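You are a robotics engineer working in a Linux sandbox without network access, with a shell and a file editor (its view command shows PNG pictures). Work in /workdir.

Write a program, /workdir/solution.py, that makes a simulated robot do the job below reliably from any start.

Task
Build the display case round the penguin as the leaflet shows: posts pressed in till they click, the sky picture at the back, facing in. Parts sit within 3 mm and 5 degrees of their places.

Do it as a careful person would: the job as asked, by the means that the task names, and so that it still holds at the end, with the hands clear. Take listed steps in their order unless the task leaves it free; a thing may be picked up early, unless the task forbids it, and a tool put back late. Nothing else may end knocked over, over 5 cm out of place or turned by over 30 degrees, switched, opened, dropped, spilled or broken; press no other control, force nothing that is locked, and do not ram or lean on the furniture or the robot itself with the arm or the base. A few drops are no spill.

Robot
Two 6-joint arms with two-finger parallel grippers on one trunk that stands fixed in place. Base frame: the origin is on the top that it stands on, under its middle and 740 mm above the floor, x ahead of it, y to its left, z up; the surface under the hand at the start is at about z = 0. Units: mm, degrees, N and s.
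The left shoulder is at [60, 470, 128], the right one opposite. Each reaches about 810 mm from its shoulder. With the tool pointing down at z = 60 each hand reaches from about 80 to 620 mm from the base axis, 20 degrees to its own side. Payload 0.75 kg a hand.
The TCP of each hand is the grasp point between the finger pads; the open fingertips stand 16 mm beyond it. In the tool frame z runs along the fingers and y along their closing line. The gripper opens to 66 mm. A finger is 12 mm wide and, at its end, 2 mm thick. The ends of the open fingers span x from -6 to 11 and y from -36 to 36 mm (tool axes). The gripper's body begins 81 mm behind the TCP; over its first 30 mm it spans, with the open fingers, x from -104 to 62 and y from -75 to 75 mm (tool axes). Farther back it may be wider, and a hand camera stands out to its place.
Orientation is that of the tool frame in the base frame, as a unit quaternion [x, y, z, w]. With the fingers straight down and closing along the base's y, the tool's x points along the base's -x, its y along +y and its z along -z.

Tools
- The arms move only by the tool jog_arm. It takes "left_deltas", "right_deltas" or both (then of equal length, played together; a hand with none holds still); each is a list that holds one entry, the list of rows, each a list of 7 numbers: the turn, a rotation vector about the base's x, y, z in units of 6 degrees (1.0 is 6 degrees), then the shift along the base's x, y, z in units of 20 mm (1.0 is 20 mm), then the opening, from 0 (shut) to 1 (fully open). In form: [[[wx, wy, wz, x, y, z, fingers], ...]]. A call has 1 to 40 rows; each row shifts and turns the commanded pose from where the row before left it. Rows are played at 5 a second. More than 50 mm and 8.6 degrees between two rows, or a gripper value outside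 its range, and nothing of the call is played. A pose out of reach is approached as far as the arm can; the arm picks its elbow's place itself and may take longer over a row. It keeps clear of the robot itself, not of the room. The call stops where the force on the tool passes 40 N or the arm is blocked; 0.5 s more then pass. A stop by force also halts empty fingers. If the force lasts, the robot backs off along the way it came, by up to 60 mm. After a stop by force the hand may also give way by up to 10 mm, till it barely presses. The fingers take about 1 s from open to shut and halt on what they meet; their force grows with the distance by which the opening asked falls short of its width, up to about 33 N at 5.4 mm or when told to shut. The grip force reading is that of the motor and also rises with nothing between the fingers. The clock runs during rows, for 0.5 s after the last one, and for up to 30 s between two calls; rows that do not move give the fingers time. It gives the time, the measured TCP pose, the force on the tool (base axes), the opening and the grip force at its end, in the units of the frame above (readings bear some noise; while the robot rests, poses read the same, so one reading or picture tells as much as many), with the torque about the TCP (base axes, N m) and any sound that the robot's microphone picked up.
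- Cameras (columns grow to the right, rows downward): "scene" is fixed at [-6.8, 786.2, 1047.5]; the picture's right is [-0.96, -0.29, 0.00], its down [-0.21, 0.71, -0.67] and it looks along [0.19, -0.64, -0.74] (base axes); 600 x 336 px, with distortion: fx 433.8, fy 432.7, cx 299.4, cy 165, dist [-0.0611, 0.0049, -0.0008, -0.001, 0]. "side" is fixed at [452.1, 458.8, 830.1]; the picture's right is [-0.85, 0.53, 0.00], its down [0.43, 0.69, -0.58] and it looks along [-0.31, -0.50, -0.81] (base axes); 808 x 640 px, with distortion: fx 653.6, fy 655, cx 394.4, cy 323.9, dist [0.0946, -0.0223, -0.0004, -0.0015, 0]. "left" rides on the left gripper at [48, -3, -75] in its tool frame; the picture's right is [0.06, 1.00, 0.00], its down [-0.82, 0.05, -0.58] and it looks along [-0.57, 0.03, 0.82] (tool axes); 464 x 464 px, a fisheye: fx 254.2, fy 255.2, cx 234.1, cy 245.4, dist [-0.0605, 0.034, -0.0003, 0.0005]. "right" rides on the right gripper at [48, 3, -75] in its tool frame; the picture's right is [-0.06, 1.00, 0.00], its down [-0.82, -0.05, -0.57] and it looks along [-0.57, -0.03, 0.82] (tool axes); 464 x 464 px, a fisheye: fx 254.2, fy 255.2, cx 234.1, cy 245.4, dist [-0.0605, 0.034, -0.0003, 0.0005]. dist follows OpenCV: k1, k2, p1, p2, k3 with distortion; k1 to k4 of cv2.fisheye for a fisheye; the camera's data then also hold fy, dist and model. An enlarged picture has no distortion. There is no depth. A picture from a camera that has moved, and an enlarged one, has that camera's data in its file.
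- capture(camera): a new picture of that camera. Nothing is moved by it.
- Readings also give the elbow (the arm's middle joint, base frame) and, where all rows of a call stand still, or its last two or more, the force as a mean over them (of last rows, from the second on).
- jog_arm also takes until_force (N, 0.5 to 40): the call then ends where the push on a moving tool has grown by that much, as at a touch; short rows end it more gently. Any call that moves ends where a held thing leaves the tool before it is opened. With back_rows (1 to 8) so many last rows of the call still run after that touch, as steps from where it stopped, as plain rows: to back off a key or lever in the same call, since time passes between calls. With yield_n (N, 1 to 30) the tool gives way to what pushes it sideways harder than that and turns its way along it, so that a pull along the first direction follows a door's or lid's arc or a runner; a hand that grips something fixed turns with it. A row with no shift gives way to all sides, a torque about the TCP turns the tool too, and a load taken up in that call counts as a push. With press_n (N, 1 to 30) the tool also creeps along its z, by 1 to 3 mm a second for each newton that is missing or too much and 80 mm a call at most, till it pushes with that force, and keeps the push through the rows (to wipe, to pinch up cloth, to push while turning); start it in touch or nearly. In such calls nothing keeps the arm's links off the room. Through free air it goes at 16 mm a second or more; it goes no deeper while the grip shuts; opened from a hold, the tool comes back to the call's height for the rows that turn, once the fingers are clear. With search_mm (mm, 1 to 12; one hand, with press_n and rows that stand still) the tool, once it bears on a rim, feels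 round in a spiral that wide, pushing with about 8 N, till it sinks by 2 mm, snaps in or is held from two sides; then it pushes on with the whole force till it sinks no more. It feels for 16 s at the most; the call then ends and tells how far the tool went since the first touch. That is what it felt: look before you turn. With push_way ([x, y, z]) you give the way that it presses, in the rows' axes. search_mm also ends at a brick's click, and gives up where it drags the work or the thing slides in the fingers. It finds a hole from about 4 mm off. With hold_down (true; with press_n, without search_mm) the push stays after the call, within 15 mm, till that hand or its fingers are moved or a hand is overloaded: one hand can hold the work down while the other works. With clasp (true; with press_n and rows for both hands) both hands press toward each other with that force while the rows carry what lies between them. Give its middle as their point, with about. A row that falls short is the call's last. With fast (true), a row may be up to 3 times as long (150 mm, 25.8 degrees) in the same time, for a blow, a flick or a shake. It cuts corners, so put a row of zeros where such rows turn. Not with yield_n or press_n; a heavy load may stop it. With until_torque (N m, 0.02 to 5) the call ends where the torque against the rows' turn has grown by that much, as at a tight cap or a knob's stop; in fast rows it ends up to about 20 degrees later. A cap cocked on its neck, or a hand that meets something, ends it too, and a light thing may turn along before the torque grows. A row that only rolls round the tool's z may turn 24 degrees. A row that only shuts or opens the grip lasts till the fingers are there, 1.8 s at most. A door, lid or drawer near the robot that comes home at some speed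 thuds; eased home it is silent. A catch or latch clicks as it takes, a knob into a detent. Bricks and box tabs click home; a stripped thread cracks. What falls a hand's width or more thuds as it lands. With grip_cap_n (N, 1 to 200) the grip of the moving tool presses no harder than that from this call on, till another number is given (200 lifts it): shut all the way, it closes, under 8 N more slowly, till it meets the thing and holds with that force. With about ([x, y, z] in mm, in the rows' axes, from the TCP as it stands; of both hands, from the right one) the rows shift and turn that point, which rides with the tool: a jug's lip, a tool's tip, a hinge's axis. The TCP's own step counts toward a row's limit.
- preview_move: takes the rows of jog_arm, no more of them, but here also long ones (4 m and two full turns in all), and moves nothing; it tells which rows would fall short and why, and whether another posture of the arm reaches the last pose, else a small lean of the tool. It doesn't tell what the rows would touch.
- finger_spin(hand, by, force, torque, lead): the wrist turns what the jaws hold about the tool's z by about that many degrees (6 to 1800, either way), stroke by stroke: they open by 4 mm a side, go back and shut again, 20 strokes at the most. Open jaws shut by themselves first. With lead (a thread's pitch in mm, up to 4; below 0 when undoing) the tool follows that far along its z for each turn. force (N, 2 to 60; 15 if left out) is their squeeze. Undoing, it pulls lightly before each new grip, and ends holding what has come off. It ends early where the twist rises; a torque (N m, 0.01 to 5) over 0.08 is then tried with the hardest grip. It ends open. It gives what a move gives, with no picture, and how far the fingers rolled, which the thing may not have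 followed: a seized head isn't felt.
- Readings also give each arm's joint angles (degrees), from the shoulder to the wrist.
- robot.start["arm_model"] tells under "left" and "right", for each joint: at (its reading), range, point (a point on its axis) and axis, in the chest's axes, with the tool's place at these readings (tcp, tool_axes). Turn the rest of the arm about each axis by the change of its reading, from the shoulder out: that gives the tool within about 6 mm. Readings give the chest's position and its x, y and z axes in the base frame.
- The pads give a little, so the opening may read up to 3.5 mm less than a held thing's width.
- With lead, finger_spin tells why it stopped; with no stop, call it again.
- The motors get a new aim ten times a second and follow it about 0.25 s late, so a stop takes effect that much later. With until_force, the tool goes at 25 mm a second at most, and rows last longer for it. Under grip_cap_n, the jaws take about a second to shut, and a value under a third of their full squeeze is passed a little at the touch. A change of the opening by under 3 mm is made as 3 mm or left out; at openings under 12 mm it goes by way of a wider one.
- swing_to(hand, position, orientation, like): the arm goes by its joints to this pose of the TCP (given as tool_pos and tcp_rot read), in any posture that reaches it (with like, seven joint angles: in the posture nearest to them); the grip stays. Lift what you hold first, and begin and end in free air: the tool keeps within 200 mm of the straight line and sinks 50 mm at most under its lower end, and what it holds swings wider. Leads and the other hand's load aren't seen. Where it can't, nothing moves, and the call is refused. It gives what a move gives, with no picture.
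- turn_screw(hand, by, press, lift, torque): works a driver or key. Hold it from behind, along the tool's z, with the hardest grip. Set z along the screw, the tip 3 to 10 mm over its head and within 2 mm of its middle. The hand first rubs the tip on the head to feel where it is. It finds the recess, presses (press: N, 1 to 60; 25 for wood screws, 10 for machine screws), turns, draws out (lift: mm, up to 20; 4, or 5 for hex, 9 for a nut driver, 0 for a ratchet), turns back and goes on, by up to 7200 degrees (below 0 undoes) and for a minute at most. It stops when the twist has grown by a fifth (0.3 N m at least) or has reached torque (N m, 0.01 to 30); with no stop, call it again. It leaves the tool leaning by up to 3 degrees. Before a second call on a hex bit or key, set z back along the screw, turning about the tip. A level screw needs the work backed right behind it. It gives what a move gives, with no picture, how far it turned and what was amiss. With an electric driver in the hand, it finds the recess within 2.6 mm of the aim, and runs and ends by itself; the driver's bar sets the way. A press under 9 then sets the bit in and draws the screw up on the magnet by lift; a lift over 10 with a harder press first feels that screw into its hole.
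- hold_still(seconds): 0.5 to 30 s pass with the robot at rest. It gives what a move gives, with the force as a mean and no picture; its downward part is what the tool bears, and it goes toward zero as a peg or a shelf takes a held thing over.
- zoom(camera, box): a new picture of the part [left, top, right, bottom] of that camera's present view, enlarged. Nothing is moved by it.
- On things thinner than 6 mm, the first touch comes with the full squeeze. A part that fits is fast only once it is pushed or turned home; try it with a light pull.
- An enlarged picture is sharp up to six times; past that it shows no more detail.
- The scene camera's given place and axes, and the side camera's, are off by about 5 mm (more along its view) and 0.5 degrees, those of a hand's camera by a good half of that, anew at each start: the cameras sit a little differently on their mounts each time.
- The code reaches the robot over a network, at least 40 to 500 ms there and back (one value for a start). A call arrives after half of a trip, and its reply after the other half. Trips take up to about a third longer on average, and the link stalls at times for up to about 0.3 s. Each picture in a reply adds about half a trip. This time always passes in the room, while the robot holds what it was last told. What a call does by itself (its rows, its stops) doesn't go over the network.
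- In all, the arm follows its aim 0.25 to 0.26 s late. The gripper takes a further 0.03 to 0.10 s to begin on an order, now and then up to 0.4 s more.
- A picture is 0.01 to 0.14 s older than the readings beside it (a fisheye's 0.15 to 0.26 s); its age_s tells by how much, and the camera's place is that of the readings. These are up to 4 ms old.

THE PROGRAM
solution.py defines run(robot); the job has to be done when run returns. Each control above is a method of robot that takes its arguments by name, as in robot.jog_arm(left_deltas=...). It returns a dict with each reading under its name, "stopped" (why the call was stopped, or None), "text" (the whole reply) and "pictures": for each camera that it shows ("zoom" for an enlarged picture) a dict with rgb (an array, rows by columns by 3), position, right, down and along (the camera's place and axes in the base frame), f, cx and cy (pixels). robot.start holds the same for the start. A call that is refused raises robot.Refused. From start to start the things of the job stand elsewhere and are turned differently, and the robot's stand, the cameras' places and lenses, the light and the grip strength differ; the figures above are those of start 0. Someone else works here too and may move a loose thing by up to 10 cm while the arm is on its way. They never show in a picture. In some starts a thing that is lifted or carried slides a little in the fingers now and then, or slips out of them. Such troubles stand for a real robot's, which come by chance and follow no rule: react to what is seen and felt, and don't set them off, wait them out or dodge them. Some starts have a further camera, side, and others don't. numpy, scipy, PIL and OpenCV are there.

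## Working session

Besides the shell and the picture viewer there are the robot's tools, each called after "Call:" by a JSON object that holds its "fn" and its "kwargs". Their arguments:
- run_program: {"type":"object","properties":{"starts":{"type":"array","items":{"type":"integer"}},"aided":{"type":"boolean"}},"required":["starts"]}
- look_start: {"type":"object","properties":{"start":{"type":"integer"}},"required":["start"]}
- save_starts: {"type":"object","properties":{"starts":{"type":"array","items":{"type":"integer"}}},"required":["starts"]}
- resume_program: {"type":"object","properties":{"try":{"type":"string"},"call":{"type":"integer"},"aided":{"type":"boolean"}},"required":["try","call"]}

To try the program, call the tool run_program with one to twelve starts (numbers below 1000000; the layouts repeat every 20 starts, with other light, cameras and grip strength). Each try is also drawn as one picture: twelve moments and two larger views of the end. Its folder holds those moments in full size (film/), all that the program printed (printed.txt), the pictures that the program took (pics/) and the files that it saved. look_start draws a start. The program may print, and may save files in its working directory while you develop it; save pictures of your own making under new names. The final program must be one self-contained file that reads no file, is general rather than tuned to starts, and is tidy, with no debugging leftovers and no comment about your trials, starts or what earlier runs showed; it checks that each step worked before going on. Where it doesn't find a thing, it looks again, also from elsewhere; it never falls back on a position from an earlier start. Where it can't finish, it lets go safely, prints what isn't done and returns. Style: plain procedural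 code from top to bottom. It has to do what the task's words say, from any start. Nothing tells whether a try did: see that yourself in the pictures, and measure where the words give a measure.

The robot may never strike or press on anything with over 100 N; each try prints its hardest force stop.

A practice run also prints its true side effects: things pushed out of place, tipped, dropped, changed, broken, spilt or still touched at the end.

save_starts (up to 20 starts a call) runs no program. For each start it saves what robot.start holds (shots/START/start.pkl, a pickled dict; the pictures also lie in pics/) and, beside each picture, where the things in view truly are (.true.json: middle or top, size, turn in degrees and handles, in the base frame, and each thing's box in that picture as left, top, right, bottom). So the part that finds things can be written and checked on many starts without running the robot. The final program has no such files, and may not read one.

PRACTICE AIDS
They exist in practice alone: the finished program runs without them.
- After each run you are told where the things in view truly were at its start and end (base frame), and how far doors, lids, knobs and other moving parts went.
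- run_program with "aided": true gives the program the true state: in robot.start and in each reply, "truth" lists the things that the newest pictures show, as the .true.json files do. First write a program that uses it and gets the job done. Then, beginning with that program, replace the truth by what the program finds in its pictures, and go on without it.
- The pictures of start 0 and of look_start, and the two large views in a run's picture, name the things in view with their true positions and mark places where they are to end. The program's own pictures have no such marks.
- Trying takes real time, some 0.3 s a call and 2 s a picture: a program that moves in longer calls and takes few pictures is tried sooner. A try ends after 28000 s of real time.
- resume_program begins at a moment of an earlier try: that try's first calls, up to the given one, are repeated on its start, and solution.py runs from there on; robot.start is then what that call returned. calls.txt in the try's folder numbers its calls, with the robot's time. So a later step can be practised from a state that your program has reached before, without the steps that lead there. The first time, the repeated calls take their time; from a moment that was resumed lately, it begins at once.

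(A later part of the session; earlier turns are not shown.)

Call:
{"fn": "run_program", "kwargs": {"starts": [500,501,502,503,504,505,506,507,508,509,510,511], "aided": false}}

```text
start 500: the program ran to its end; ended at 1140 s after 811 calls; force stops 0; side effects: none; picture: runs/039_start500/film.png
truly, at the start (base frame, mm): sky pane middle [370.0, -215.0, 68.0], turned -90.0 degrees; clear pane middle [310.0, -215.0, 68.0], turned -90.0 degrees; clear pane middle [250.0, -215.0, 68.0], turned -90.0 degrees; clear pane middle [190.0, -215.0, 68.0], turned -90.0 degrees; case lid middle [154.0, 174.0, 22.0], turned 0.0 degrees; grooved corner post middle [355.0, 290.0, 75.0], turned -90.0 degrees; grooved corner post middle [355.0, 235.0, 75.0], turned -90.0 degrees; grooved corner post middle [355.0, 180.0, 75.0], turned -90.0 degrees; grooved corner post middle [355.0, 125.0, 75.0], turned -90.0 degrees; penguin plinth middle [275.0, 0.0, 54.0], turned -90.0 degrees; blue work board middle [295.0, 0.0, 16.0], turned -90.0 degrees; display case leaflet middle [577.0, 21.0, 133.0], turned -92.0 degrees
truly, at the end (base frame, mm): sky pane middle [326.0, 0.0, 86.0], turned -90.0 degrees; clear pane middle [274.0, -52.0, 86.0], turned -180.0 degrees; clear pane middle [223.0, 0.0, 86.0], turned -90.0 degrees; clear pane middle [274.0, 52.0, 86.0], turned 0.0 degrees; case lid middle [154.0, 174.0, 22.0], turned 0.0 degrees; grooved corner post middle [327.0, -52.0, 83.0], turned -90.0 degrees; grooved corner post middle [223.0, -52.0, 83.0], turned -90.0 degrees; grooved corner post middle [223.0, 52.0, 83.0], turned -90.0 degrees; grooved corner post middle [327.0, 52.0, 83.0], turned -90.0 degrees; penguin plinth middle [275.0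, 0.0, 54.0], turned -90.0 degrees; blue work board middle [295.0, 0.0, 16.0], turned -90.0 degrees; display case leaflet middle [577.0, 21.0, 133.0], turned -92.0 degrees; clay doughnut middle [240.0, 580.0, 9.0], turned 90.0 degrees
Stopped, since the lid's knob cannot be gripped. Not done: lid.

start 501: the program ran to its end; ended at 770 s after 684 calls; force stops 0; side effects: none; picture: runs/039_start501/film.png
truly, at the start (base frame, mm): sky pane middle [420.0, -165.0, 68.0], turned -90.0 degrees; clear pane middle [360.0, -165.0, 68.0], turned -90.0 degrees; clear pane middle [300.0, -165.0, 68.0], turned -90.0 degrees; clear pane middle [240.0, -165.0, 68.0], turned -90.0 degrees; case lid middle [256.0, 329.0, 22.0], turned -93.0 degrees; grooved corner post middle [405.0, 340.0, 75.0], turned -90.0 degrees; grooved corner post middle [405.0, 285.0, 75.0], turned -90.0 degrees; grooved corner post middle [405.0, 230.0, 75.0], turned -90.0 degrees; grooved corner post middle [405.0, 175.0, 75.0], turned -90.0 degrees; penguin plinth middle [325.0, 50.0, 54.0], turned -90.0 degrees; blue work board middle [345.0, 50.0, 16.0], turned -90.0 degrees; display case leaflet middle [634.0, -26.0, 133.0], turned -90.0 degrees; clay doughnut middle [290.0, 630.0, 9.0], turned 90.0 degrees
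truly, at the end (base frame, mm): sky pane middle [376.0, 51.0, 86.0], turned -90.0 degrees; clear pane middle [324.0, 0.0, 86.0], turned -180.0 degrees; clear pane middle [272.0, 51.0, 86.0], turned -90.0 degrees; clear pane middle [324.0, 103.0, 86.0], turned 0.0 degrees; case lid middle [325.0, 51.0, 154.0], turned -90.0 degrees; grooved corner post middle [376.0, 0.0, 83.0], turned -89.0 degrees; grooved corner post middle [272.0, 0.0, 83.0], turned -90.0 degrees; grooved corner post middle [272.0, 104.0, 83.0], turned -89.0 degrees; grooved corner post middle [376.0, 104.0, 83.0], turned -90.0 degrees; penguin plinth middle [324.0, 52.0, 54.0], turned -90.0 degrees; blue work board middle [345.0, 50.0, 16.0], turned -90.0 degrees; display case leaflet middle [634.0, -26.0, 133.0], turned -90.0 degrees; clay doughnut middle [290.0, 630.0, 9.0], turned 90.0 degrees
truly, parts that move: pink mailer right inner wall turns from 90 (shut) to 0 (open) degrees: 0 at the start, 0 to 0 on the way, 0 at the end
The display case is built.

start 502: the program ran to its end; ended at 798 s after 700 calls; force stops 0; side effects: none; picture: runs/039_start502/film.png
truly, at the start (base frame, mm): sky pane middle [370.0, -215.0, 68.0], turned -90.0 degrees; clear pane middle [310.0, -215.0, 68.0], turned -90.0 degrees; clear pane middle [250.0, -215.0, 68.0], turned -90.0 degrees; clear pane middle [190.0, -215.0, 68.0], turned -90.0 degrees; case lid middle [248.0, 233.0, 22.0], turned 88.0 degrees; grooved corner post middle [355.0, 290.0, 75.0], turned -90.0 degrees; grooved corner post middle [355.0, 235.0, 75.0], turned -90.0 degrees; grooved corner post middle [355.0, 180.0, 75.0], turned -90.0 degrees; grooved corner post middle [355.0, 125.0, 75.0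], turned -90.0 degrees; penguin plinth middle [275.0, 0.0, 54.0], turned -90.0 degrees; blue work board middle [295.0, 0.0, 16.0], turned -90.0 degrees; display case leaflet middle [574.0, -41.0, 133.0], turned -87.0 degrees
truly, at the end (base frame, mm): sky pane middle [326.0, 1.0, 86.0], turned -91.0 degrees; clear pane middle [272.0, -50.0, 86.0], turned 179.0 degrees; clear pane middle [222.0, 2.0, 86.0], turned -91.0 degrees; clear pane middle [274.0, 54.0, 86.0], turned -1.0 degrees; case lid middle [274.0, 1.0, 154.0], turned 89.0 degrees; grooved corner post middle [324.0, -51.0, 83.0], turned -90.0 degrees; grooved corner post middle [220.0, -49.0, 83.0], turned -90.0 degrees; grooved corner post middle [222.0, 55.0, 83.0], turned -90.0 degrees; grooved corner post middle [326.0, 53.0, 83.0], turned -91.0 degrees; penguin plinth middle [273.0, 2.0, 54.0], turned -91.0 degrees; blue work board middle [295.0, 0.0, 16.0], turned -90.0 degrees; display case leaflet middle [574.0, -41.0, 133.0], turned -87.0 degrees; clay doughnut middle [240.0, 580.0, 9.0], turned 90.0 degrees
The display case is built.

start 503: the program ran to its end; ended at 815 s after 715 calls; force stops 0; side effects: none; picture: runs/039_start503/film.png
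truly, at the start (base frame, mm): sky pane middle [370.0, -215.0, 68.0], turned -90.0 degrees; clear pane middle [310.0, -215.0, 68.0], turned -90.0 degrees; clear pane middle [250.0, -215.0, 68.0], turned -90.0 degrees; clear pane middle [190.0, -215.0, 68.0], turned -90.0 degrees; case lid middle [152.0, 248.0, 22.0], turned 99.0 degrees; grooved corner post middle [355.0, 290.0, 75.0], turned -90.0 degrees; grooved corner post middle [355.0, 235.0, 75.0], turned -90.0 degrees; grooved corner post middle [355.0, 180.0, 75.0], turned -90.0 degrees; grooved corner post middle [355.0, 125.0, 75.0], turned -90.0 degrees; penguin plinth middle [275.0, 0.0, 54.0], turned -90.0 degrees; blue work board middle [295.0, 0.0, 16.0], turned -90.0 degrees; display case leaflet middle [580.0, 15.0, 133.0], turned -87.0 degrees; clay doughnut middle [240.0, 580.0, 9.0], turned 90.0 degrees
truly, at the end (base frame, mm): sky pane middle [326.0, 1.0, 86.0], turned -90.0 degrees; clear pane middle [274.0, -51.0, 86.0], turned 180.0 degrees; clear pane middle [222.0, 1.0, 86.0], turned -90.0 degrees; clear pane middle [274.0, 53.0, 86.0], turned 0.0 degrees; case lid middle [275.0, 0.0, 154.0], turned 90.0 degrees; grooved corner post middle [326.0, -51.0, 83.0], turned -90.0 degrees; grooved corner post middle [222.0, -51.0, 83.0], turned -90.0 degrees; grooved corner post middle [222.0, 53.0, 83.0], turned -90.0 degrees; grooved corner post middle [326.0, 53.0, 83.0], turned -90.0 degrees; penguin plinth middle [274.0, 1.0, 54.0], turned -90.0 degrees; blue work board middle [295.0, 0.0, 16.0], turned -90.0 degrees; display case leaflet middle [580.0, 15.0, 133.0], turned -87.0 degrees; clay doughnut middle [240.0, 580.0, 9.0], turned 90.0 degrees
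truly, parts that move: pink mailer right inner wall turns from 90 (shut) to 0 (open) degrees: 0 at the start, 0 to 0 on the way, 0 at the end
The display case is built.

start 504: the program ran to its end; ended at 741 s after 704 calls; force stops 0; side effects: none; picture: runs/039_start504/film.png
truly, at the start (base frame, mm): sky pane middle [370.0, -215.0, 68.0], turned -90.0 degrees; clear pane middle [310.0, -215.0, 68.0], turned -90.0 degrees; clear pane middle [250.0, -215.0, 68.0], turned -90.0 degrees; clear pane middle [190.0, -215.0, 68.0], turned -90.0 degrees; case lid middle [247.0, 302.0, 22.0], turned 169.0 degrees; grooved corner post middle [355.0, 290.0, 75.0], turned -90.0 degrees; grooved corner post middle [355.0, 235.0, 75.0], turned -90.0 degrees; grooved corner post middle [355.0, 180.0, 75.0], turned -90.0 degrees; grooved corner post middle [355.0, 125.0, 75.0], turned -90.0 degrees; penguin plinth middle [275.0, 0.0, 54.0], turned -90.0 degrees; blue work board middle [295.0, 0.0, 16.0], turned -90.0 degrees; display case leaflet middle [582.0, 33.0, 133.0], turned -90.0 degrees
truly, at the end (base frame, mm): sky pane middle [327.0, 0.0, 86.0], turned -90.0 degrees; clear pane middle [275.0, -53.0, 86.0], turned -180.0 degrees; clear pane middle [223.0, 0.0, 86.0], turned -90.0 degrees; clear pane middle [275.0, 52.0, 86.0], turned 0.0 degrees; case lid middle [274.0, -1.0, 154.0], turned -180.0 degrees; grooved corner post middle [327.0, -52.0, 83.0], turned -90.0 degrees; grooved corner post middle [223.0, -52.0, 83.0], turned -90.0 degrees; grooved corner post middle [223.0, 52.0, 83.0], turned -90.0 degrees; grooved corner post middle [327.0, 52.0, 83.0], turned -90.0 degrees; penguin plinth middle [275.0, 0.0, 54.0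], turned -90.0 degrees; blue work board middle [295.0, 0.0, 16.0], turned -90.0 degrees; display case leaflet middle [582.0, 33.0, 133.0], turned -90.0 degrees; clay doughnut middle [240.0, 580.0, 9.0], turned 90.0 degrees
truly, parts that move: pink mailer right inner wall turns from 90 (shut) to 0 (open) degrees: 0 at the start, 0 to 0 on the way, 0 at the end; pink mailer right wall top turns from 90 (shut) to 0 (open) degrees: 0 at the start, 0 to 0 on the way, 0 at the end
The display case is built.

start 505: the program ran to its end; ended at 886 s after 690 calls; force stops 0; side effects: none; picture: runs/039_start505/film.png
truly, at the start (base frame, mm): sky pane middle [420.0, -165.0, 68.0], turned -90.0 degrees; clear pane middle [360.0, -165.0, 68.0], turned -90.0 degrees; clear pane middle [300.0, -165.0, 68.0], turned -90.0 degrees; clear pane middle [240.0, -165.0, 68.0], turned -90.0 degrees; case lid middle [221.0, 277.0, 22.0], turned -37.0 degrees; grooved corner post middle [405.0, 340.0, 75.0], turned -90.0 degrees; grooved corner post middle [405.0, 285.0, 75.0], turned -90.0 degrees; grooved corner post middle [405.0, 230.0, 75.0], turned -90.0 degrees; grooved corner post middle [405.0, 175.0, 75.0], turned -90.0 degrees; penguin plinth middle [325.0, 50.0, 54.0], turned -90.0 degrees; blue work board middle [345.0, 50.0, 16.0], turned -90.0 degrees; display case leaflet middle [621.0, -9.0, 133.0], turned -93.0 degrees
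truly, at the end (base frame, mm): sky pane middle [378.0, 50.0, 86.0], turned -90.0 degrees; clear pane middle [325.0, -2.0, 86.0], turned 180.0 degrees; clear pane middle [274.0, 51.0, 86.0], turned -90.0 degrees; clear pane middle [326.0, 102.0, 86.0], turned 0.0 degrees; case lid middle [326.0, 50.0, 154.0], turned 0.0 degrees; grooved corner post middle [377.0, -2.0, 83.0], turned -91.0 degrees; grooved corner post middle [273.0, -1.0, 83.0], turned -91.0 degrees; grooved corner post middle [274.0, 103.0, 83.0], turned -90.0 degrees; grooved corner post middle [378.0, 102.0, 83.0], turned -90.0 degrees; penguin plinth middle [325.0, 50.0, 54.0], turned -90.0 degrees; blue work board middle [345.0, 50.0, 16.0], turned -90.0 degrees; display case leaflet middle [621.0, -9.0, 133.0], turned -93.0 degrees; clay doughnut middle [290.0, 630.0, 9.0], turned 90.0 degrees
The display case is built.

start 506: the program ran to its end; ended at 342 s after 264 calls; force stops 0; side effects: none; picture: runs/039_start506/film.png
truly, at the start (base frame, mm): sky pane middle [370.0, -215.0, 68.0], turned -90.0 degrees; clear pane middle [310.0, -215.0, 68.0], turned -90.0 degrees; clear pane middle [250.0, -215.0, 68.0], turned -90.0 degrees; clear pane middle [190.0, -215.0, 68.0], turned -90.0 degrees; case lid middle [147.0, 248.0, 22.0], turned -118.0 degrees; grooved corner post middle [355.0, 290.0, 75.0], turned -90.0 degrees; grooved corner post middle [355.0, 235.0, 75.0], turned -90.0 degrees; grooved corner post middle [355.0, 180.0, 75.0], turned -90.0 degrees; grooved corner post middle [355.0, 125.0, 75.0], turned -90.0 degrees; penguin plinth middle [275.0, 0.0, 54.0], turned -90.0 degrees; blue work board middle [295.0, 0.0, 16.0], turned -90.0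 degrees; display case leaflet middle [564.0, 65.0, 133.0], turned -90.0 degrees
truly, at the end (base frame, mm): sky pane middle [370.0, -215.0, 68.0], turned -90.0 degrees; clear pane middle [310.0, -215.0, 68.0], turned -90.0 degrees; clear pane middle [250.0, -215.0, 68.0], turned -90.0 degrees; clear pane middle [190.0, -215.0, 68.0], turned -90.0 degrees; case lid middle [147.0, 248.0, 22.0], turned -118.0 degrees; grooved corner post middle [327.0, -52.0, 83.0], turned -90.0 degrees; grooved corner post middle [295.0, 130.0, 75.0], turned -90.0 degrees; grooved corner post middle [355.0, 180.0, 75.0], turned -90.0 degrees; grooved corner post middle [355.0, 125.0, 75.0], turned -90.0 degrees; penguin plinth middle [275.0, 0.0, 54.0], turned -90.0 degrees; blue work board middle [295.0, 0.0, 16.0], turned -90.0 degrees; display case leaflet middle [564.0, 65.0, 133.0], turned -90.0 degrees; clay doughnut middle [240.0, 580.0, 9.0], turned 90.0 degrees
Stopped, since a post is not in its rack. Not done: front right post, front left post, back left post, sky pane, left pane, right pane, front pane, lid.

start 507: the program ran to its end; ended at 803 s after 693 calls; force stops 0; side effects: none; picture: runs/039_start507/film.png
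truly, at the start (base frame, mm): sky pane middle [420.0, -265.0, 68.0], turned -90.0 degrees; clear pane middle [360.0, -265.0, 68.0], turned -90.0 degrees; clear pane middle [300.0, -265.0, 68.0], turned -90.0 degrees; clear pane middle [240.0, -265.0, 68.0], turned -90.0 degrees; case lid middle [263.0, 218.0, 22.0], turned 65.0 degrees; grooved corner post middle [405.0, 240.0, 75.0], turned -90.0 degrees; grooved corner post middle [405.0, 185.0, 75.0], turned -90.0 degrees; grooved corner post middle [405.0, 130.0, 75.0], turned -90.0 degrees; grooved corner post middle [405.0, 75.0, 75.0], turned -90.0 degrees; penguin plinth middle [325.0, -50.0, 54.0], turned -90.0 degrees; blue work board middle [345.0, -50.0, 16.0], turned -90.0 degrees; display case leaflet middle [628.0, 3.0, 133.0], turned -91.0 degrees
truly, at the end (base frame, mm): sky pane middle [377.0, -49.0, 86.0], turned -90.0 degrees; clear pane middle [325.0, -101.0, 86.0], turned 180.0 degrees; clear pane middle [273.0, -49.0, 86.0], turned -90.0 degrees; clear pane middle [325.0, 3.0, 86.0], turned 180.0 degrees; case lid middle [326.0, -50.0, 154.0], turned 90.0 degrees; grooved corner post middle [377.0, -101.0, 83.0], turned -89.0 degrees; grooved corner post middle [273.0, -101.0, 83.0], turned -90.0 degrees; grooved corner post middle [273.0, 3.0, 83.0], turned -90.0 degrees; grooved corner post middle [377.0, 3.0, 83.0], turned -90.0 degrees; penguin plinth middle [325.0, -49.0, 54.0], turned -90.0 degrees; blue work board middle [345.0, -50.0, 16.0], turned -90.0 degrees; display case leaflet middle [628.0, 3.0, 133.0], turned -91.0 degrees; clay doughnut middle [290.0, 530.0, 9.0], turned 90.0 degrees
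The display case is built.

start 508: the program ran to its end; ended at 910 s after 701 calls; force stops 0; side effects: none; picture: runs/039_start508/film.png
truly, at the start (base frame, mm): sky pane middle [370.0, -165.0, 68.0], turned -90.0 degrees; clear pane middle [310.0, -165.0, 68.0], turned -90.0 degrees; clear pane middle [250.0, -165.0, 68.0], turned -90.0 degrees; clear pane middle [190.0, -165.0, 68.0], turned -90.0 degrees; case lid middle [228.0, 353.0, 22.0], turned 89.0 degrees; grooved corner post middle [355.0, 340.0, 75.0], turned -90.0 degrees; grooved corner post middle [355.0, 285.0, 75.0], turned -90.0 degrees; grooved corner post middle [355.0, 230.0, 75.0], turned -90.0 degrees; grooved corner post middle [355.0, 175.0, 75.0], turned -90.0 degrees; penguin plinth middle [275.0, 50.0, 54.0], turned -90.0 degrees; blue work board middle [295.0, 50.0, 16.0], turned -90.0 degrees; display case leaflet middle [576.0, 70.0, 133.0], turned -89.0 degrees
truly, at the end (base frame, mm): sky pane middle [327.0, 51.0, 86.0], turned -90.0 degrees; clear pane middle [275.0, -1.0, 86.0], turned 180.0 degrees; clear pane middle [223.0, 52.0, 86.0], turned -90.0 degrees; clear pane middle [276.0, 103.0, 86.0], turned -1.0 degrees; case lid middle [275.0, 50.0, 154.0], turned 90.0 degrees; grooved corner post middle [326.0, -1.0, 83.0], turned -90.0 degrees; grooved corner post middle [222.0, -1.0, 83.0], turned -90.0 degrees; grooved corner post middle [223.0, 103.0, 83.0], turned -90.0 degrees; grooved corner post middle [327.0, 103.0, 83.0], turned -91.0 degrees; penguin plinth middle [275.0, 51.0, 54.0], turned -90.0 degrees; blue work board middle [295.0, 50.0, 16.0], turned -90.0 degrees; display case leaflet middle [576.0, 70.0, 133.0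], turned -89.0 degrees; clay doughnut middle [240.0, 630.0, 9.0], turned 90.0 degrees
truly, parts that move: pink mailer right inner wall turns from 90 (shut) to 0 (open) degrees: 0 at the start, 0 to 0 on the way, 0 at the end; pink mailer right back ear turns from 90 (shut) to 0 (open) degrees: 0 at the start, 0 to 0 on the way, 0 at the end; pink mailer right lid wing turns from 90 (shut) to 0 (open) degrees: 0 at the start, 0 to 0 on the way, 0 at the end
The display case is built.

start 509: the program ran to its end; ended at 763 s after 722 calls; force stops 0; side effects: none; picture: runs/039_start509/film.png
truly, at the start (base frame, mm): sky pane middle [370.0, -215.0, 68.0], turned -90.0 degrees; clear pane middle [310.0, -215.0, 68.0], turned -90.0 degrees; clear pane middle [250.0, -215.0, 68.0], turned -90.0 degrees; clear pane middle [190.0, -215.0, 68.0], turned -90.0 degrees; case lid middle [137.0, 234.0, 21.0], turned 140.0 degrees; grooved corner post middle [355.0, 290.0, 75.0], turned -90.0 degrees; grooved corner post middle [355.0, 235.0, 75.0], turned -90.0 degrees; grooved corner post middle [355.0, 180.0, 75.0], turned -90.0 degrees; grooved corner post middle [355.0, 125.0, 75.0], turned -90.0 degrees; penguin plinth middle [275.0, 0.0, 54.0], turned -90.0 degrees; blue work board middle [295.0, 0.0, 16.0], turned -90.0 degrees; display case leaflet middle [571.0, 7.0, 133.0], turned -89.0 degrees
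truly, at the end (base frame, mm): sky pane middle [326.0, 0.0, 86.0], turned -90.0 degrees; clear pane middle [275.0, -51.0, 86.0], turned 180.0 degrees; clear pane middle [222.0, 1.0, 86.0], turned -90.0 degrees; clear pane middle [275.0, 53.0, 86.0], turned 0.0 degrees; case lid middle [275.0, 0.0, 154.0], turned 180.0 degrees; grooved corner post middle [326.0, -51.0, 83.0], turned -90.0 degrees; grooved corner post middle [222.0, -51.0, 83.0], turned -90.0 degrees; grooved corner post middle [223.0, 53.0, 83.0], turned -91.0 degrees; grooved corner post middle [327.0, 53.0, 83.0], turned -91.0 degrees; penguin plinth middle [275.0, 1.0, 54.0], turned -90.0 degrees; blue work board middle [295.0, 0.0, 16.0], turned -90.0 degrees; display case leaflet middle [571.0, 7.0, 133.0], turned -89.0 degrees; clay doughnut middle [240.0, 580.0, 9.0], turned 90.0 degrees
truly, parts that move: pink mailer right inner wall turns from 90 (shut) to 0 (open) degrees: 0 at the start, 0 to 0 on the way, 0 at the end
The display case is built.

start 510: the program ran to its end; ended at 1027 s after 699 calls; force stops 0; side effects: none; picture: runs/039_start510/film.png
truly, at the start (base frame, mm): sky pane middle [420.0, -165.0, 68.0], turned -90.0 degrees; clear pane middle [360.0, -165.0, 68.0], turned -90.0 degrees; clear pane middle [300.0, -165.0, 68.0], turned -90.0 degrees; clear pane middle [240.0, -165.0, 68.0], turned -90.0 degrees; case lid middle [237.0, 310.0, 22.0], turned 174.0 degrees; grooved corner post middle [405.0, 340.0, 75.0], turned -90.0 degrees; grooved corner post middle [405.0, 285.0, 75.0], turned -90.0 degrees; grooved corner post middle [405.0, 230.0, 75.0], turned -90.0 degrees; grooved corner post middle [405.0, 175.0, 75.0],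 turned -90.0 degrees; penguin plinth middle [325.0, 50.0, 54.0], turned -90.0 degrees; blue work board middle [345.0, 50.0, 16.0], turned -90.0 degrees; display case leaflet middle [612.0, 50.0, 133.0], turned -89.0 degrees
truly, at the end (base frame, mm): sky pane middle [378.0, 51.0, 86.0], turned -90.0 degrees; clear pane middle [326.0, -2.0, 86.0], turned -180.0 degrees; clear pane middle [273.0, 51.0, 86.0], turned -90.0 degrees; clear pane middle [325.0, 102.0, 86.0], turned 0.0 degrees; case lid middle [326.0, 50.0, 154.0], turned -180.0 degrees; grooved corner post middle [377.0, -2.0, 83.0], turned -89.0 degrees; grooved corner post middle [273.0, -2.0, 83.0], turned -90.0 degrees; grooved corner post middle [273.0, 102.0, 83.0], turned -90.0 degrees; grooved corner post middle [377.0, 102.0, 83.0], turned -89.0 degrees; penguin plinth middle [325.0, 50.0, 54.0], turned -90.0 degrees; blue work board middle [345.0, 50.0, 16.0], turned -90.0 degrees; display case leaflet middle [612.0, 50.0, 133.0], turned -89.0 degrees; clay doughnut middle [290.0, 630.0, 9.0], turned 90.0 degrees
The display case is built.

start 511: the program ran to its end; ended at 993 s after 699 calls; force stops 0; side effects: none; picture: runs/039_start511/film.png
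truly, at the start (base frame, mm): sky pane middle [420.0, -165.0, 68.0], turned -90.0 degrees; clear pane middle [360.0, -165.0, 68.0], turned -90.0 degrees; clear pane middle [300.0, -165.0, 68.0], turned -90.0 degrees; clear pane middle [240.0, -165.0, 68.0], turned -90.0 degrees; case lid middle [247.0, 271.0, 22.0], turned -17.0 degrees; grooved corner post middle [405.0, 340.0, 75.0], turned -90.0 degrees; grooved corner post middle [405.0, 285.0, 75.0], turned -90.0 degrees; grooved corner post middle [405.0, 230.0, 75.0], turned -90.0 degrees; grooved corner post middle [405.0, 175.0, 75.0], turned -90.0 degrees; penguin plinth middle [325.0, 50.0, 54.0], turned -90.0 degrees; blue work board middle [345.0, 50.0, 16.0], turned -90.0 degrees; display case leaflet middle [628.0, -31.0, 133.0], turned -94.0 degrees
truly, at the end (base frame, mm): sky pane middle [377.0, 50.0, 86.0], turned -90.0 degrees; clear pane middle [325.0, -2.0, 86.0], turned 180.0 degrees; clear pane middle [272.0, 50.0, 86.0], turned -90.0 degrees; clear pane middle [325.0, 102.0, 86.0], turned 0.0 degrees; case lid middle [325.0, 50.0, 154.0], turned 0.0 degrees; grooved corner post middle [377.0, -2.0, 83.0], turned -90.0 degrees; grooved corner post middle [273.0, -2.0, 83.0], turned -89.0 degrees; grooved corner post middle [273.0, 102.0, 83.0], turned -90.0 degrees; grooved corner post middle [377.0, 102.0, 83.0], turned -89.0 degrees; penguin plinth middle [325.0, 50.0, 54.0], turned -90.0 degrees; blue work board middle [345.0, 50.0, 16.0], turned -90.0 degrees; display case leaflet middle [628.0, -31.0, 133.0], turned -94.0 degrees; clay doughnut middle [290.0, 630.0, 9.0], turned 90.0 degrees
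The display case is built.
```

View /workdir/runs/039_start506/film.png

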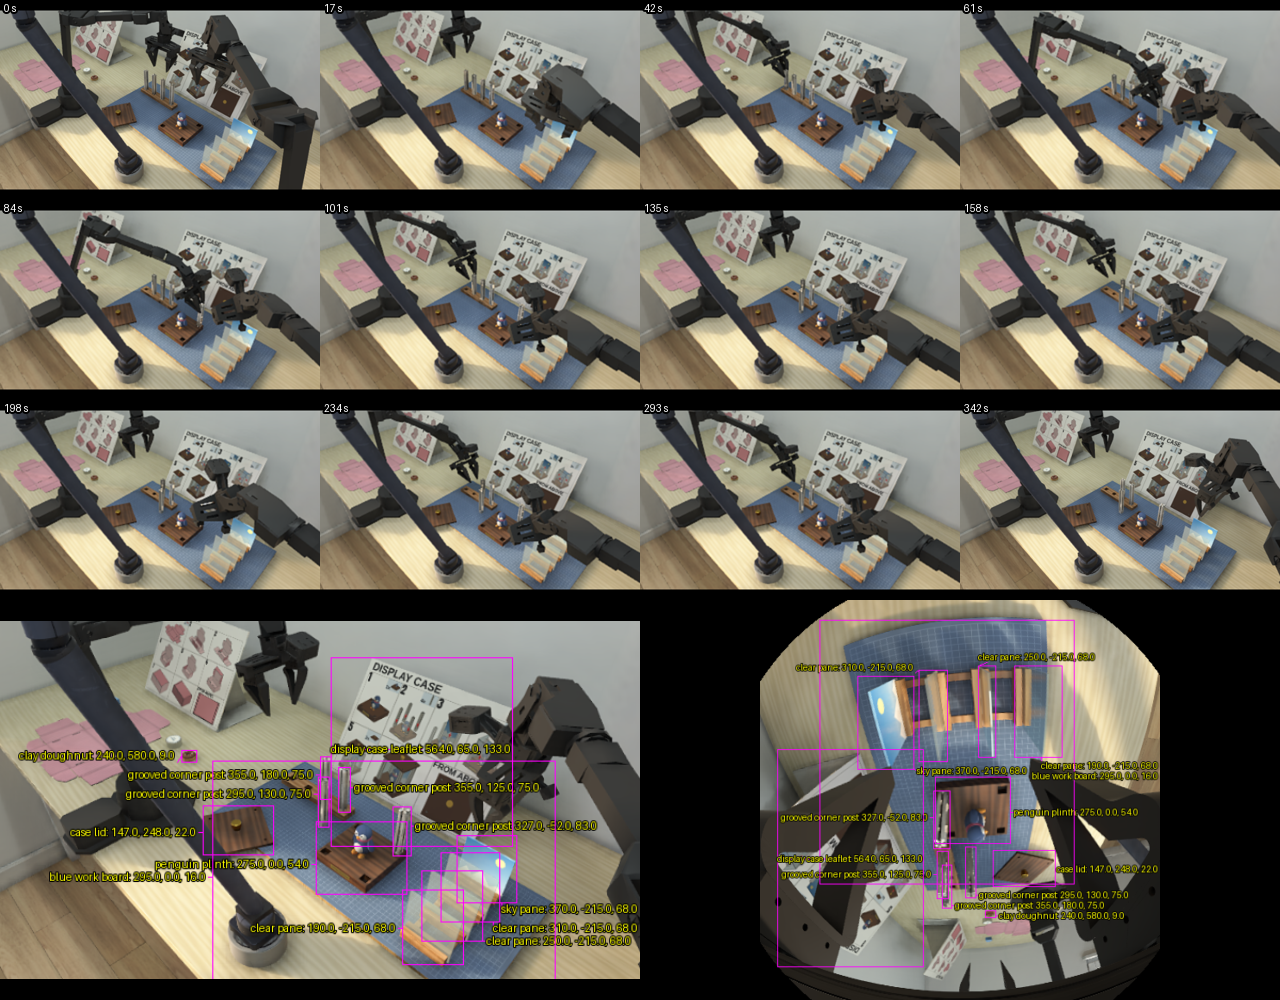

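```bash
cd /workdir/runs/039_start506; ls; ls pics | wc -l; cat printed.txt; cut -c1-170 calls.txt | sed -n 1,140p
```

```text
calls.txt
film
film.png
pics
printed.txt
solution.py
92
Stopped, since a post is not in its rack. Not done: front right post, front left post, back left post, sky pane, left pane, right pane, front pane, lid.
1 1.2 s jog_arm
2 1.3 s capture
3 1.4 s capture
4 4.9 s jog_arm
5 5.0 s capture
6 5.1 s capture
7 9.6 s jog_arm
8 9.7 s capture
9 11.1 s jog_arm
10 11.9 s jog_arm
11 15.9 s jog_arm
12 17.1 s jog_arm
13 17.9 s jog_arm
14 21.7 s jog_arm
15 21.8 s capture
16 25.4 s jog_arm
17 27.7 s jog_arm
18 27.8 s capture
19 29.2 s jog_arm
20 30.8 s jog_arm
21 30.9 s capture
22 32.0 s jog_arm
23 33.0 s jog_arm
24 34.0 s jog_arm
25 35.0 s jog_arm
26 36.2 s jog_arm
27 37.2 s jog_arm
28 38.2 s jog_arm
29 40.2 s jog_arm
30 41.8 s jog_arm
31 44.2 s jog_arm
32 45.8 s jog_arm
33 49.0 s jog_arm
34 49.0 s capture
35 49.3 s zoom
36 49.6 s capture
37 52.1 s jog_arm
38 52.2 s capture
39 52.5 s zoom
40 52.8 s capture
41 53.0 s zoom
42 55.5 s jog_arm
43 56.5 s jog_arm
44 57.5 s jog_arm
45 58.6 s jog_arm
46 59.6 s jog_arm
47 60.6 s jog_arm
48 60.7 s capture
49 60.9 s zoom
50 61.2 s capture
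51 61.4 s zoom
52 63.8 s jog_arm
53 64.9 s jog_arm
54 66.1 s jog_arm
55 67.1 s jog_arm
56 68.1 s jog_arm
57 69.1 s jog_arm
58 70.1 s jog_arm
59 71.1 s jog_arm
60 72.1 s jog_arm
61 73.1 s jog_arm
62 74.1 s jog_arm
63 75.1 s jog_arm
64 76.1 s jog_arm
65 77.1 s jog_arm
66 78.1 s jog_arm
67 79.1 s jog_arm
68 80.1 s jog_arm
69 81.1 s jog_arm
70 82.1 s jog_arm
71 83.1 s jog_arm
72 84.1 s jog_arm
73 85.1 s jog_arm
74 86.5 s jog_arm
75 88.2 s jog_arm
76 90.8 s jog_arm
77 92.4 s jog_arm
78 96.0 s jog_arm
79 96.0 s capture
80 97.0 s jog_arm
81 99.2 s jog_arm
82 99.2 s capture
83 100.4 s jog_arm
84 101.4 s jog_arm
85 102.4 s jog_arm
86 103.4 s jog_arm
87 104.4 s jog_arm
88 105.4 s jog_arm
89 106.4 s jog_arm
90 108.4 s jog_arm
91 110.0 s jog_arm
92 112.3 s jog_arm
93 113.9 s jog_arm
94 116.5 s jog_arm
95 118.1 s hold_still
96 120.1 s jog_arm
97 121.3 s jog_arm
98 122.5 s jog_arm
99 124.7 s jog_arm
100 126.9 s jog_arm
101 127.7 s jog_arm
102 130.3 s jog_arm
103 130.4 s capture
104 134.6 s jog_arm
105 136.8 s jog_arm
106 136.8 s capture
107 138.2 s jog_arm
108 139.8 s jog_arm
109 139.9 s capture
110 141.1 s jog_arm
111 142.1 s jog_arm
112 143.1 s jog_arm
113 144.1 s jog_arm
114 145.1 s jog_arm
115 146.1 s jog_arm
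116 147.1 s jog_arm
117 148.1 s jog_arm
118 149.8 s jog_arm
119 151.4 s jog_arm
120 153.4 s jog_arm
121 155.0 s jog_arm
122 155.1 s capture
123 156.1 s jog_arm
124 158.3 s jog_arm
125 158.4 s capture
126 159.5 s jog_arm
127 160.5 s jog_arm
128 161.5 s jog_arm
129 162.5 s jog_arm
130 163.5 s jog_arm
131 164.5 s jog_arm
132 165.5 s jog_arm
133 167.1 s jog_arm
134 168.7 s jog_arm
135 170.7 s jog_arm
136 172.3 s jog_arm
137 172.4 s capture
138 173.3 s jog_arm
139 175.5 s jog_arm
140 175.8 s capture
```

```bash
cd /workdir; ls runs/039_start506/film runs/039_start506/pics | head -120 | tr '\n' ' '; echo; ls dev; ls src; grep -l "slipped" runs/*/say.txt runs/*/printed.txt 2>/dev/null; grep -c hold_still runs/*/calls.txt | grep -v ":0"
```

```text
runs/039_start506/film: 00_0s.png 01_17s.png 02_42s.png 03_61s.png 04_84s.png 05_101s.png 06_135s.png 07_158s.png 08_198s.png 09_234s.png 10_293s.png 11_342s.png  runs/039_start506/pics: 000_left.json 000_left.png 000_right.json 000_right.png 000_scene.json 000_scene.png 000_side.json 000_side.png 002_left.json 002_left.png 003_left.json 003_left.png 005_right.json 005_right.png 006_right.json 006_right.png 009_right.json 009_right.png 018_left.json 018_left.png 022_left.json 022_left.png 026_left.json 026_left.png 042_right.json 042_right.png 043_zoom.json 043_zoom.png 044_left.json 044_left.png 046_right.json 046_right.png 047_zoom.json 047_zoom.png 048_left.json 048_left.png 049_zoom.json 049_zoom.png 058_right.json 058_right.png 059_zoom.json 059_zoom.png 060_left.json 060_left.png 061_zoom.json 061_zoom.png 095_left.json 095_left.png 098_left.json 098_left.png 123_left.json 123_left.png 127_left.json 127_left.png 130_left.json 130_left.png 145_left.json 145_left.png 149_left.json 149_left.png 162_left.json 162_left.png 165_left.json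 165_left.png 186_left.json 186_left.png 189_left.json 189_left.png 193_left.json 193_left.png 206_left.json 206_left.png 209_left.json 209_left.png 222_left.json 222_left.png 225_left.json 225_left.png 244_left.json 244_left.png 248_left.json 248_left.png 251_left.json 251_left.png 265_left.json 265_left.png 268_left.json 268_left.png 281_left.json 281_left.png 284_left.json 284_left.png 
common.py
e10.py
e9.py
ed.py
entry.py
k1.py
k2.py
kin.py
lib0.py
lidoff
lint.py
m_left.png
m_right.png
m_scene.png
m_side.png
mont.py
nm.py
o101.pkl
o102.txt
o71.txt
o73.pkl
o74.pkl
o77.npy
o81.pkl
o84.pkl
o85.pkl
o94.pkl
o95.pkl
poses006.pkl
poses007.pkl
poses6.pkl
r1.py
sm
sv
t.png
t1.py
t10.py
t100.py
t101.py
t102.py
t103.py
t104.py
t105.py
t106.py
t107.py
t108.py
t109.py
t11.py
t12.py
t13.py
t14.py
t15.py
t16.py
t17.py
t18.py
t19.py
t2.py
t20.py
t21.py
t22.py
t23.py
t24.py
t25.py
t26.py
t27.py
t28.py
t29.py
t3.py
t30.py
t31.py
t32.py
t4.py
t40.py
t41.py
t42.py
t43.py
t44.py
t45.py
t46.py
t47.py
t48.py
t5.py
t50.py
t51.py
t52.py
t53.py
t54.py
t55.py
t56.py
t57.py
t58.py
t59.py
t6.py
t60.py
t61.py
t62.py
t63.py
t64.py
t65.py
t66.py
t67.py
t7.py
t70.py
t71.py
t72.py
t73.py
t74.py
t75.py
t76.py
t77.py
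t78.py
t79.py
t80.py
t81.py
t82.py
t83.py
t84.py
t85.py
t86.py
t87.py
t88.py
t89.py
t9.py
t90.py
t91.py
t92.py
t93.py
t94.py
t95.py
t96.py
u.py
v0.py
v1.py
v2.py
a_base.py
b_arm.py
c_posts.py
d_panes.py
e_lid.py
f_job.py
mk
old1
old2
old3
old4
old5
old6
x1.py
x10.py
x11.py
x12.py
x13.py
x2.py
x3.py
x4.py
x5.py
x6.py
x7.py
x8.py
x9.py
z_debug.py
runs/032_start311/say.txt
runs/004_start4/calls.txt:1
runs/007_start15/calls.txt:40
runs/032_start311/calls.txt:1
runs/032_start313/calls.txt:1
runs/034_start319/calls.txt:1
runs/039_start506/calls.txt:1
```

View /workdir/runs/039_start500/film.png

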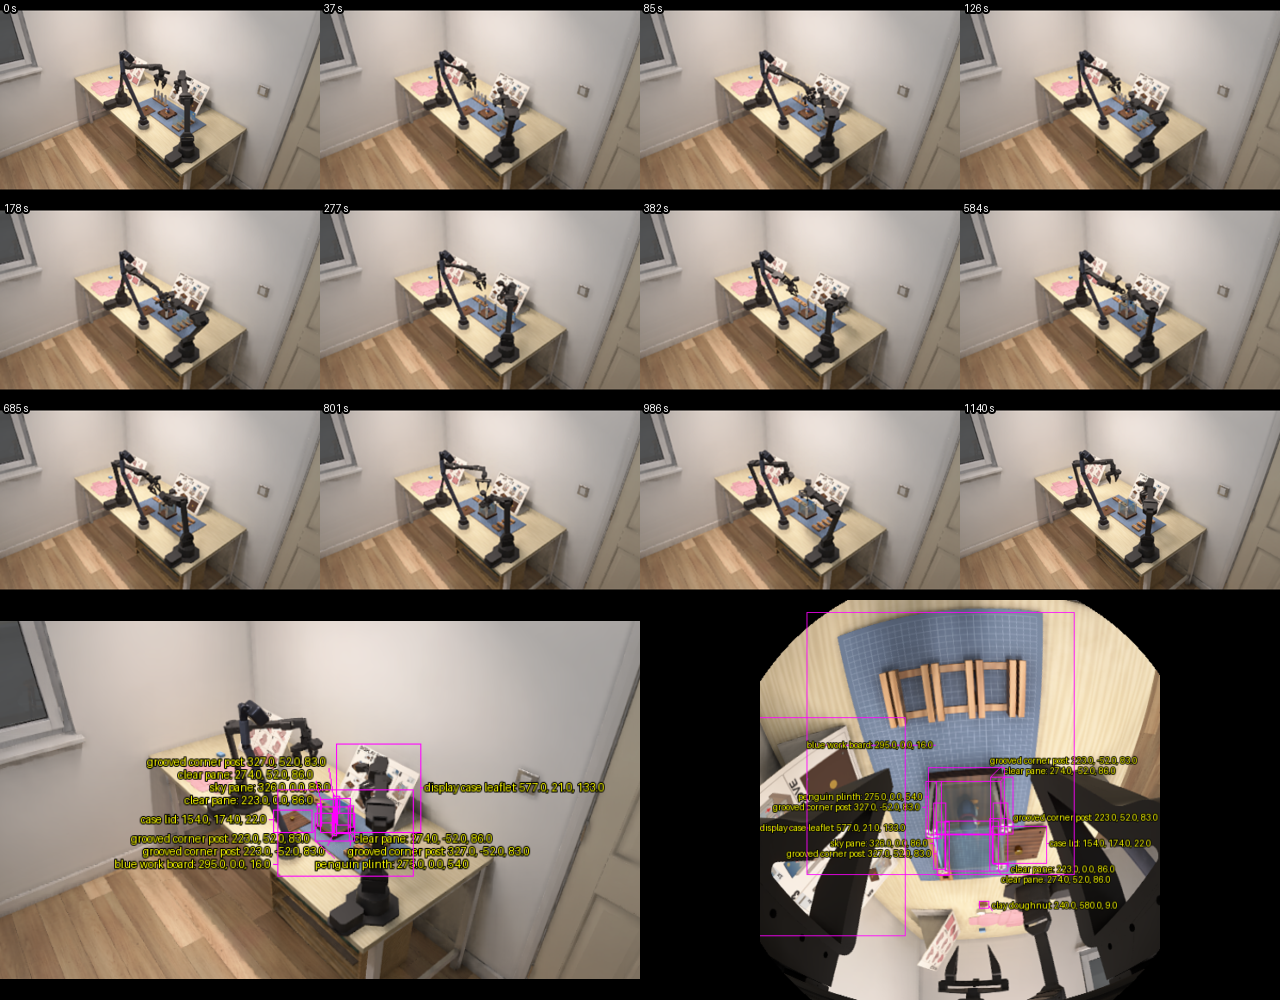

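```bash
cd /workdir; cat src/z_debug.py; tail -150 runs/039_start500/calls.txt | awk '{printf "%s:%s:%s ", $1,$2,substr($4,1,1)}'
```

```text
import pickle
np.set_printoptions(precision=2, suppress=True, linewidth=200)
NOTES = []
DEG = np.array([57.296] * 3 + [1] * 3)
DEBUG = SimpleNamespace(calls=0, clock=0.0, hands={})


class Counted:
    def __init__(self, robot):
        self.inner = robot

    def __getattr__(self, name):
        thing = getattr(self.inner, name)
        if name in ("start", "Refused"):
            return thing

        def call(**arguments):
            DEBUG.calls += 1
            return thing(**arguments)
        return call


def record(hand, reply):
    DEBUG.clock = reply["clock"]
    DEBUG.hands[hand.name] = hand
    hand.reply = {k: v for k, v in reply.items() if k not in ("pictures", "truth")}
    if reply.get("heard") or reply.get("stopped"):
        say("   !!", hand.name, reply.get("heard"), reply.get("stopped"))


def note(tag, hand, view=None, result=None, **more):
    entry = dict(tag=tag, hand=hand.name, clock=DEBUG.clock, call=DEBUG.calls, pose=tool_of(hand), mount=hand.mount,
                 width=hand.width, held=hand.held, case=hand.kit.case, **more)
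    if view is not None:
        entry["view"] = {**vars(view), "image": view.image.astype(np.uint8)}
    if result is not None:
        entry["result"] = {k: v for k, v in vars(result).items() if k != "found"}
    NOTES.append(entry)


def say(*words):
    with open("say.txt", "a") as f:
        print(f"{DEBUG.calls:4d} {DEBUG.clock:5.0f} n{len(NOTES) - 1:<3d}", *words, file=f)


def trace(tag, hand, goal, point=(0, 0, 0), *more):
    e = -gap(goal @ shift(*point), pose_of(hand) @ shift(*point)) * DEG
    say(f"  {tag:6}", hand.name[0], " ".join(f"{x:.1f}" for x in e[:3]), "|", " ".join(f"{x:.1f}" for x in e[3:]), "F", *hand.force,
        *(["w", hand.width] if tag != "glide" else []), *[np.round(m, 1) for m in more])


def tell(tag, result, reference):
    say(tag, gap(result.pose, reference) * DEG, f"e {result.edges} {result.edge_share:.2f}")


plain_run = run


def run(robot):
    try:
        plain_run(Counted(robot))
    finally:
        pickle.dump(dict(notes=NOTES), open("notes.pkl", "wb"))
662:882.1:j 663:883.3:j 664:886.1:j 665:887.6:j 666:888.6:j 667:891.6:j 668:891.9:c 669:896.3:j 670:897.3:j 671:898.7:j 672:901.7:j 673:903.3:j 674:903.6:c 675:907.0:j 676:908.2:j 677:908.5:c 678:911.2:j 679:911.5:c 680:914.1:j 681:917.0:j 682:917.3:c 683:919.9:j 684:920.1:c 685:923.6:j 686:924.6:j 687:924.9:c 688:927.5:j 689:927.8:c 690:930.4:j 691:933.2:j 692:933.5:c 693:936.2:j 694:936.4:c 695:939.9:j 696:941.0:j 697:941.4:c 698:944.0:j 699:944.3:c 700:946.9:j 701:949.7:j 702:950.0:c 703:952.6:j 704:952.9:c 705:956.3:j 706:957.3:j 707:957.6:c 708:960.2:j 709:960.5:c 710:963.1:j 711:966.3:j 712:967.7:j 713:970.5:j 714:971.6:j 715:974.6:j 716:974.9:c 717:979.3:j 718:980.3:j 719:981.8:j 720:984.8:j 721:986.5:j 722:986.7:c 723:990.2:j 724:991.4:j 725:991.7:c 726:994.4:j 727:994.7:c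 728:997.3:j 729:1000.0:j 730:1000.4:c 731:1003.0:j 732:1003.3:c 733:1006.8:j 734:1007.8:j 735:1008.1:c 736:1010.8:j 737:1011.1:c 738:1013.7:j 739:1016.6:j 740:1017.0:c 741:1019.5:j 742:1019.8:c 743:1023.3:j 744:1024.3:j 745:1024.6:c 746:1027.3:j 747:1027.5:c 748:1030.1:j 749:1032.9:j 750:1033.2:c 751:1035.8:j 752:1036.0:c 753:1039.5:j 754:1040.5:j 755:1040.8:c 756:1043.5:j 757:1043.8:c 758:1046.4:j 759:1049.6:j 760:1050.8:j 761:1053.6:j 762:1054.5:j 763:1057.5:j 764:1057.8:c 765:1062.4:j 766:1063.4:j 767:1064.9:j 768:1067.9:j 769:1069.5:j 770:1069.8:c 771:1073.3:j 772:1074.5:j 773:1074.8:c 774:1077.5:j 775:1077.8:c 776:1080.3:j 777:1083.1:j 778:1083.4:c 779:1086.0:j 780:1086.3:c 781:1089.7:j 782:1090.7:j 783:1091.0:c 784:1093.7:j 785:1094.0:c 786:1096.6:j 787:1099.4:j 788:1099.6:c 789:1102.2:j 790:1102.5:c 791:1105.8:j 792:1106.8:j 793:1107.1:c 794:1109.8:j 795:1110.1:c 796:1112.7:j 797:1115.5:j 798:1115.8:c 799:1118.3:j 800:1118.6:c 801:1122.1:j 802:1123.1:j 803:1123.3:c 804:1126.0:j 805:1126.4:c 806:1128.9:j 807:1132.1:j 808:1133.3:j 809:1136.1:j 810:1137.2:j 811:1140.1:j 
```

```bash
cd /workdir/runs/039_start500; ls pics/*.png | tail -12; python3 - <<'E'
import glob,cv2,numpy as np
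fs=sorted(glob.glob('pics/*_left.png'))[-4:]
print(fs)
ims=[cv2.imread(f) for f in fs]
cv2.imwrite('/workdir/dev/t.png',cv2.resize(np.vstack([np.hstack(ims[:2]),np.hstack(ims[2:])]),None,fx=1.3,fy=1.3))
E
cat /workdir/src/e_lid.py | sed -n 1,115p
```

```text
pics/837_left.png
pics/839_left.png
pics/842_left.png
pics/844_left.png
pics/848_left.png
pics/850_left.png
pics/853_left.png
pics/855_left.png
pics/858_left.png
pics/860_left.png
pics/863_left.png
pics/865_left.png
['pics/858_left.png', 'pics/860_left.png', 'pics/863_left.png', 'pics/865_left.png']


# ---------------------------------------------------------------- the lid
# The lid's frame has its origin in the middle of its underside.

LID = (-65.8, -65.8, 0.2, 65.8, 65.8, 7.8)
KNOB = np.concatenate([edge((10.1, -1.5, 26), (10.1, 1.5, 26), (1, 0, 0), 3) @ spin(z=angle)[:3, :3]
                       for angle in range(0, 360, 18)])
LID_SEAT = shift(z=140.5)


def lid_model(eye, reach):
    return [("walnut", outline(LID, eye, 6, 0.3))]


def lid_guesses(view, count):
    """The likeliest poses of the lid, a walnut square, lying on the board."""
    steps = np.arange(-450.0, 451, 3)
    grid = np.stack(np.meshgrid(steps, steps, [0], indexing="ij"), -1)[:, :, 0]
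    image = smooth(view)
    guesses = []
    for yaw in range(-44, 45, 4):
        plane = shift(*view.pose[:2, 3], 17) @ spin(z=yaw)
        red, green, blue = np.moveaxis(sample(image, pixels_of(view, apply(plane, grid))), 2, 0)
        brown = np.clip((red - green) / (red + green + 20) / 0.06, 0, 1)
        scores = 2 * cv2.blur(brown, (40, 40))
        for axis, line in ((0, (42, 1)), (1, (1, 42))):
            for side in (1, -1):
                rise = np.tanh(3 * np.log((np.roll(blue, -2 * side, axis) + 20) / (blue + 20))) * brown
                scores += np.roll(cv2.blur(rise, line), -21 * side, axis)
        for _ in range(count):
            best = np.unravel_index(scores.argmax(), scores.shape)
            guesses.append((scores[best], plane @ shift(*grid[best][:2], -8)))
            scores[np.linalg.norm(grid - grid[best], axis=2) < 60] = 0
    chosen = []
    for _, pose in sorted(guesses, key=lambda guess: -guess[0]):
        if all(np.linalg.norm(gap(pose, other)[3:]) > 30 for other in chosen):
            chosen.append(pose)
    return chosen[:count]


def fit_lid(guess, view):
    """The lid's pose if it lies at about guess, with its brass knob; else None.
    It lies level, unless it hangs over the board's edge."""
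    def model(eye, reach):
        return [*lid_model(eye, reach), ("brass", KNOB)]

    results = []
    for spread in ((0.01, 0.01, 4, 8, 8, 0.01), (3, 3, 4, 8, 8, 2)):
        rough = fit(guess, [view], model, guess[:3, 3], spread, (12, 8, 5, 3))
        results.append(fit(rough.pose, [view], model, guess[:3, 3], (1, 1, 1, 2, 2, 1), (2, 1.5)))
    result = max(results, key=lambda each: each.edges)
    knob = match(view, result.pose, "brass", KNOB, 1.5)
    tell("lid", result, guess)
    say("knob", knob and np.isfinite(knob[2]).sum(), result.pose[:3, 3], yaw_of(result.pose))
    if result.edges < 50 or result.edge_share < 0.6 or not knob or np.isfinite(knob[2]).sum() < 12:
        return None
    return result.pose @ spin(z=-90 * round((yaw_of(result.pose) - 5) / 90))


def find_lid(hand):
    for x, y in ((-50, 255), (-50, 170), (-50, 340), (-130, 270), (30, 270)):
        move(hand, aim((x, y, 250), -90, 0))
        view = look(hand)[0]
        for guess in lid_guesses(view, 4):
            lid = fit_lid(guess, view)
            if lid is not None:
                return lid
    raise Trouble("the lid is not to be seen")


def plan_lid(hand, lid):
    """The hold that neither folds the arm too tightly at the knob nor stretches it too far over the case."""
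    holds = [aim((0, 0, 21.5), -55, tilt) @ shift(-1, 0, -8) for tilt in (30, 24, 18, 12)]
    over_case = hand.kit.case @ LID_SEAT @ shift(z=55)
    return min(holds, key=lambda hold: max(stretch(hand, over_case @ hold), 565) - min(stretch(hand, lid @ hold), 170))


def reach_lid(hand, lid):
    """Closes in on the knob, looking on the way; tells whether the fingers hold it."""
    hold = plan_lid(hand, lid)
    say("hold", np.degrees(np.arccos(-hold[2, 2])))
    move(hand, lid @ shift(-12, 16, 100) @ hold)
    grip(hand, 48, 1)
    lid = fit_lid(lid, look(hand)[0])
    if lid is None:
        return False
    move(hand, lid @ shift(-9, 12, 36) @ hold, 80)
    lid = fit_lid(lid, snapshot(hand))
    if lid is None or not glide(hand, lid @ hold, lid[:3, :3] @ (9, -12, -36), 6):
        return False
    grip(hand, 20, 4)
    return clasp(hand, hold, 21)


def take_lid(hand):
    """Lifts the lid and brings it beside the case. The lid blinds the camera, and what was learnt
    with the arm folded at the knob holds only there, so the hand goes by its look from above."""
    for _ in range(4):
        lid = find_lid(hand)
        error, sag = hand.error, hand.sag
        if reach_lid(hand, lid):
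            move(hand, shift(z=30) @ hand.origin, 40)
            hand.error, hand.sag = error, sag
            move(hand, shift(*hand.origin[:2, 3], 200) @ spin(z=yaw_of(hand.origin)))
            move(hand, hand.kit.case @ LID_SEAT @ shift(0, 150, 60))
            return
        move(hand, shift(z=60) @ pose_of(hand), 80)
    raise Trouble("the lid's knob cannot be gripped")


def see_top(hand, lid):
    """Looks at the top of the case from two sides. Follows the posts, and gives the lid's pose
    if it is near the one given; else None."""
    kit = hand.kit
```

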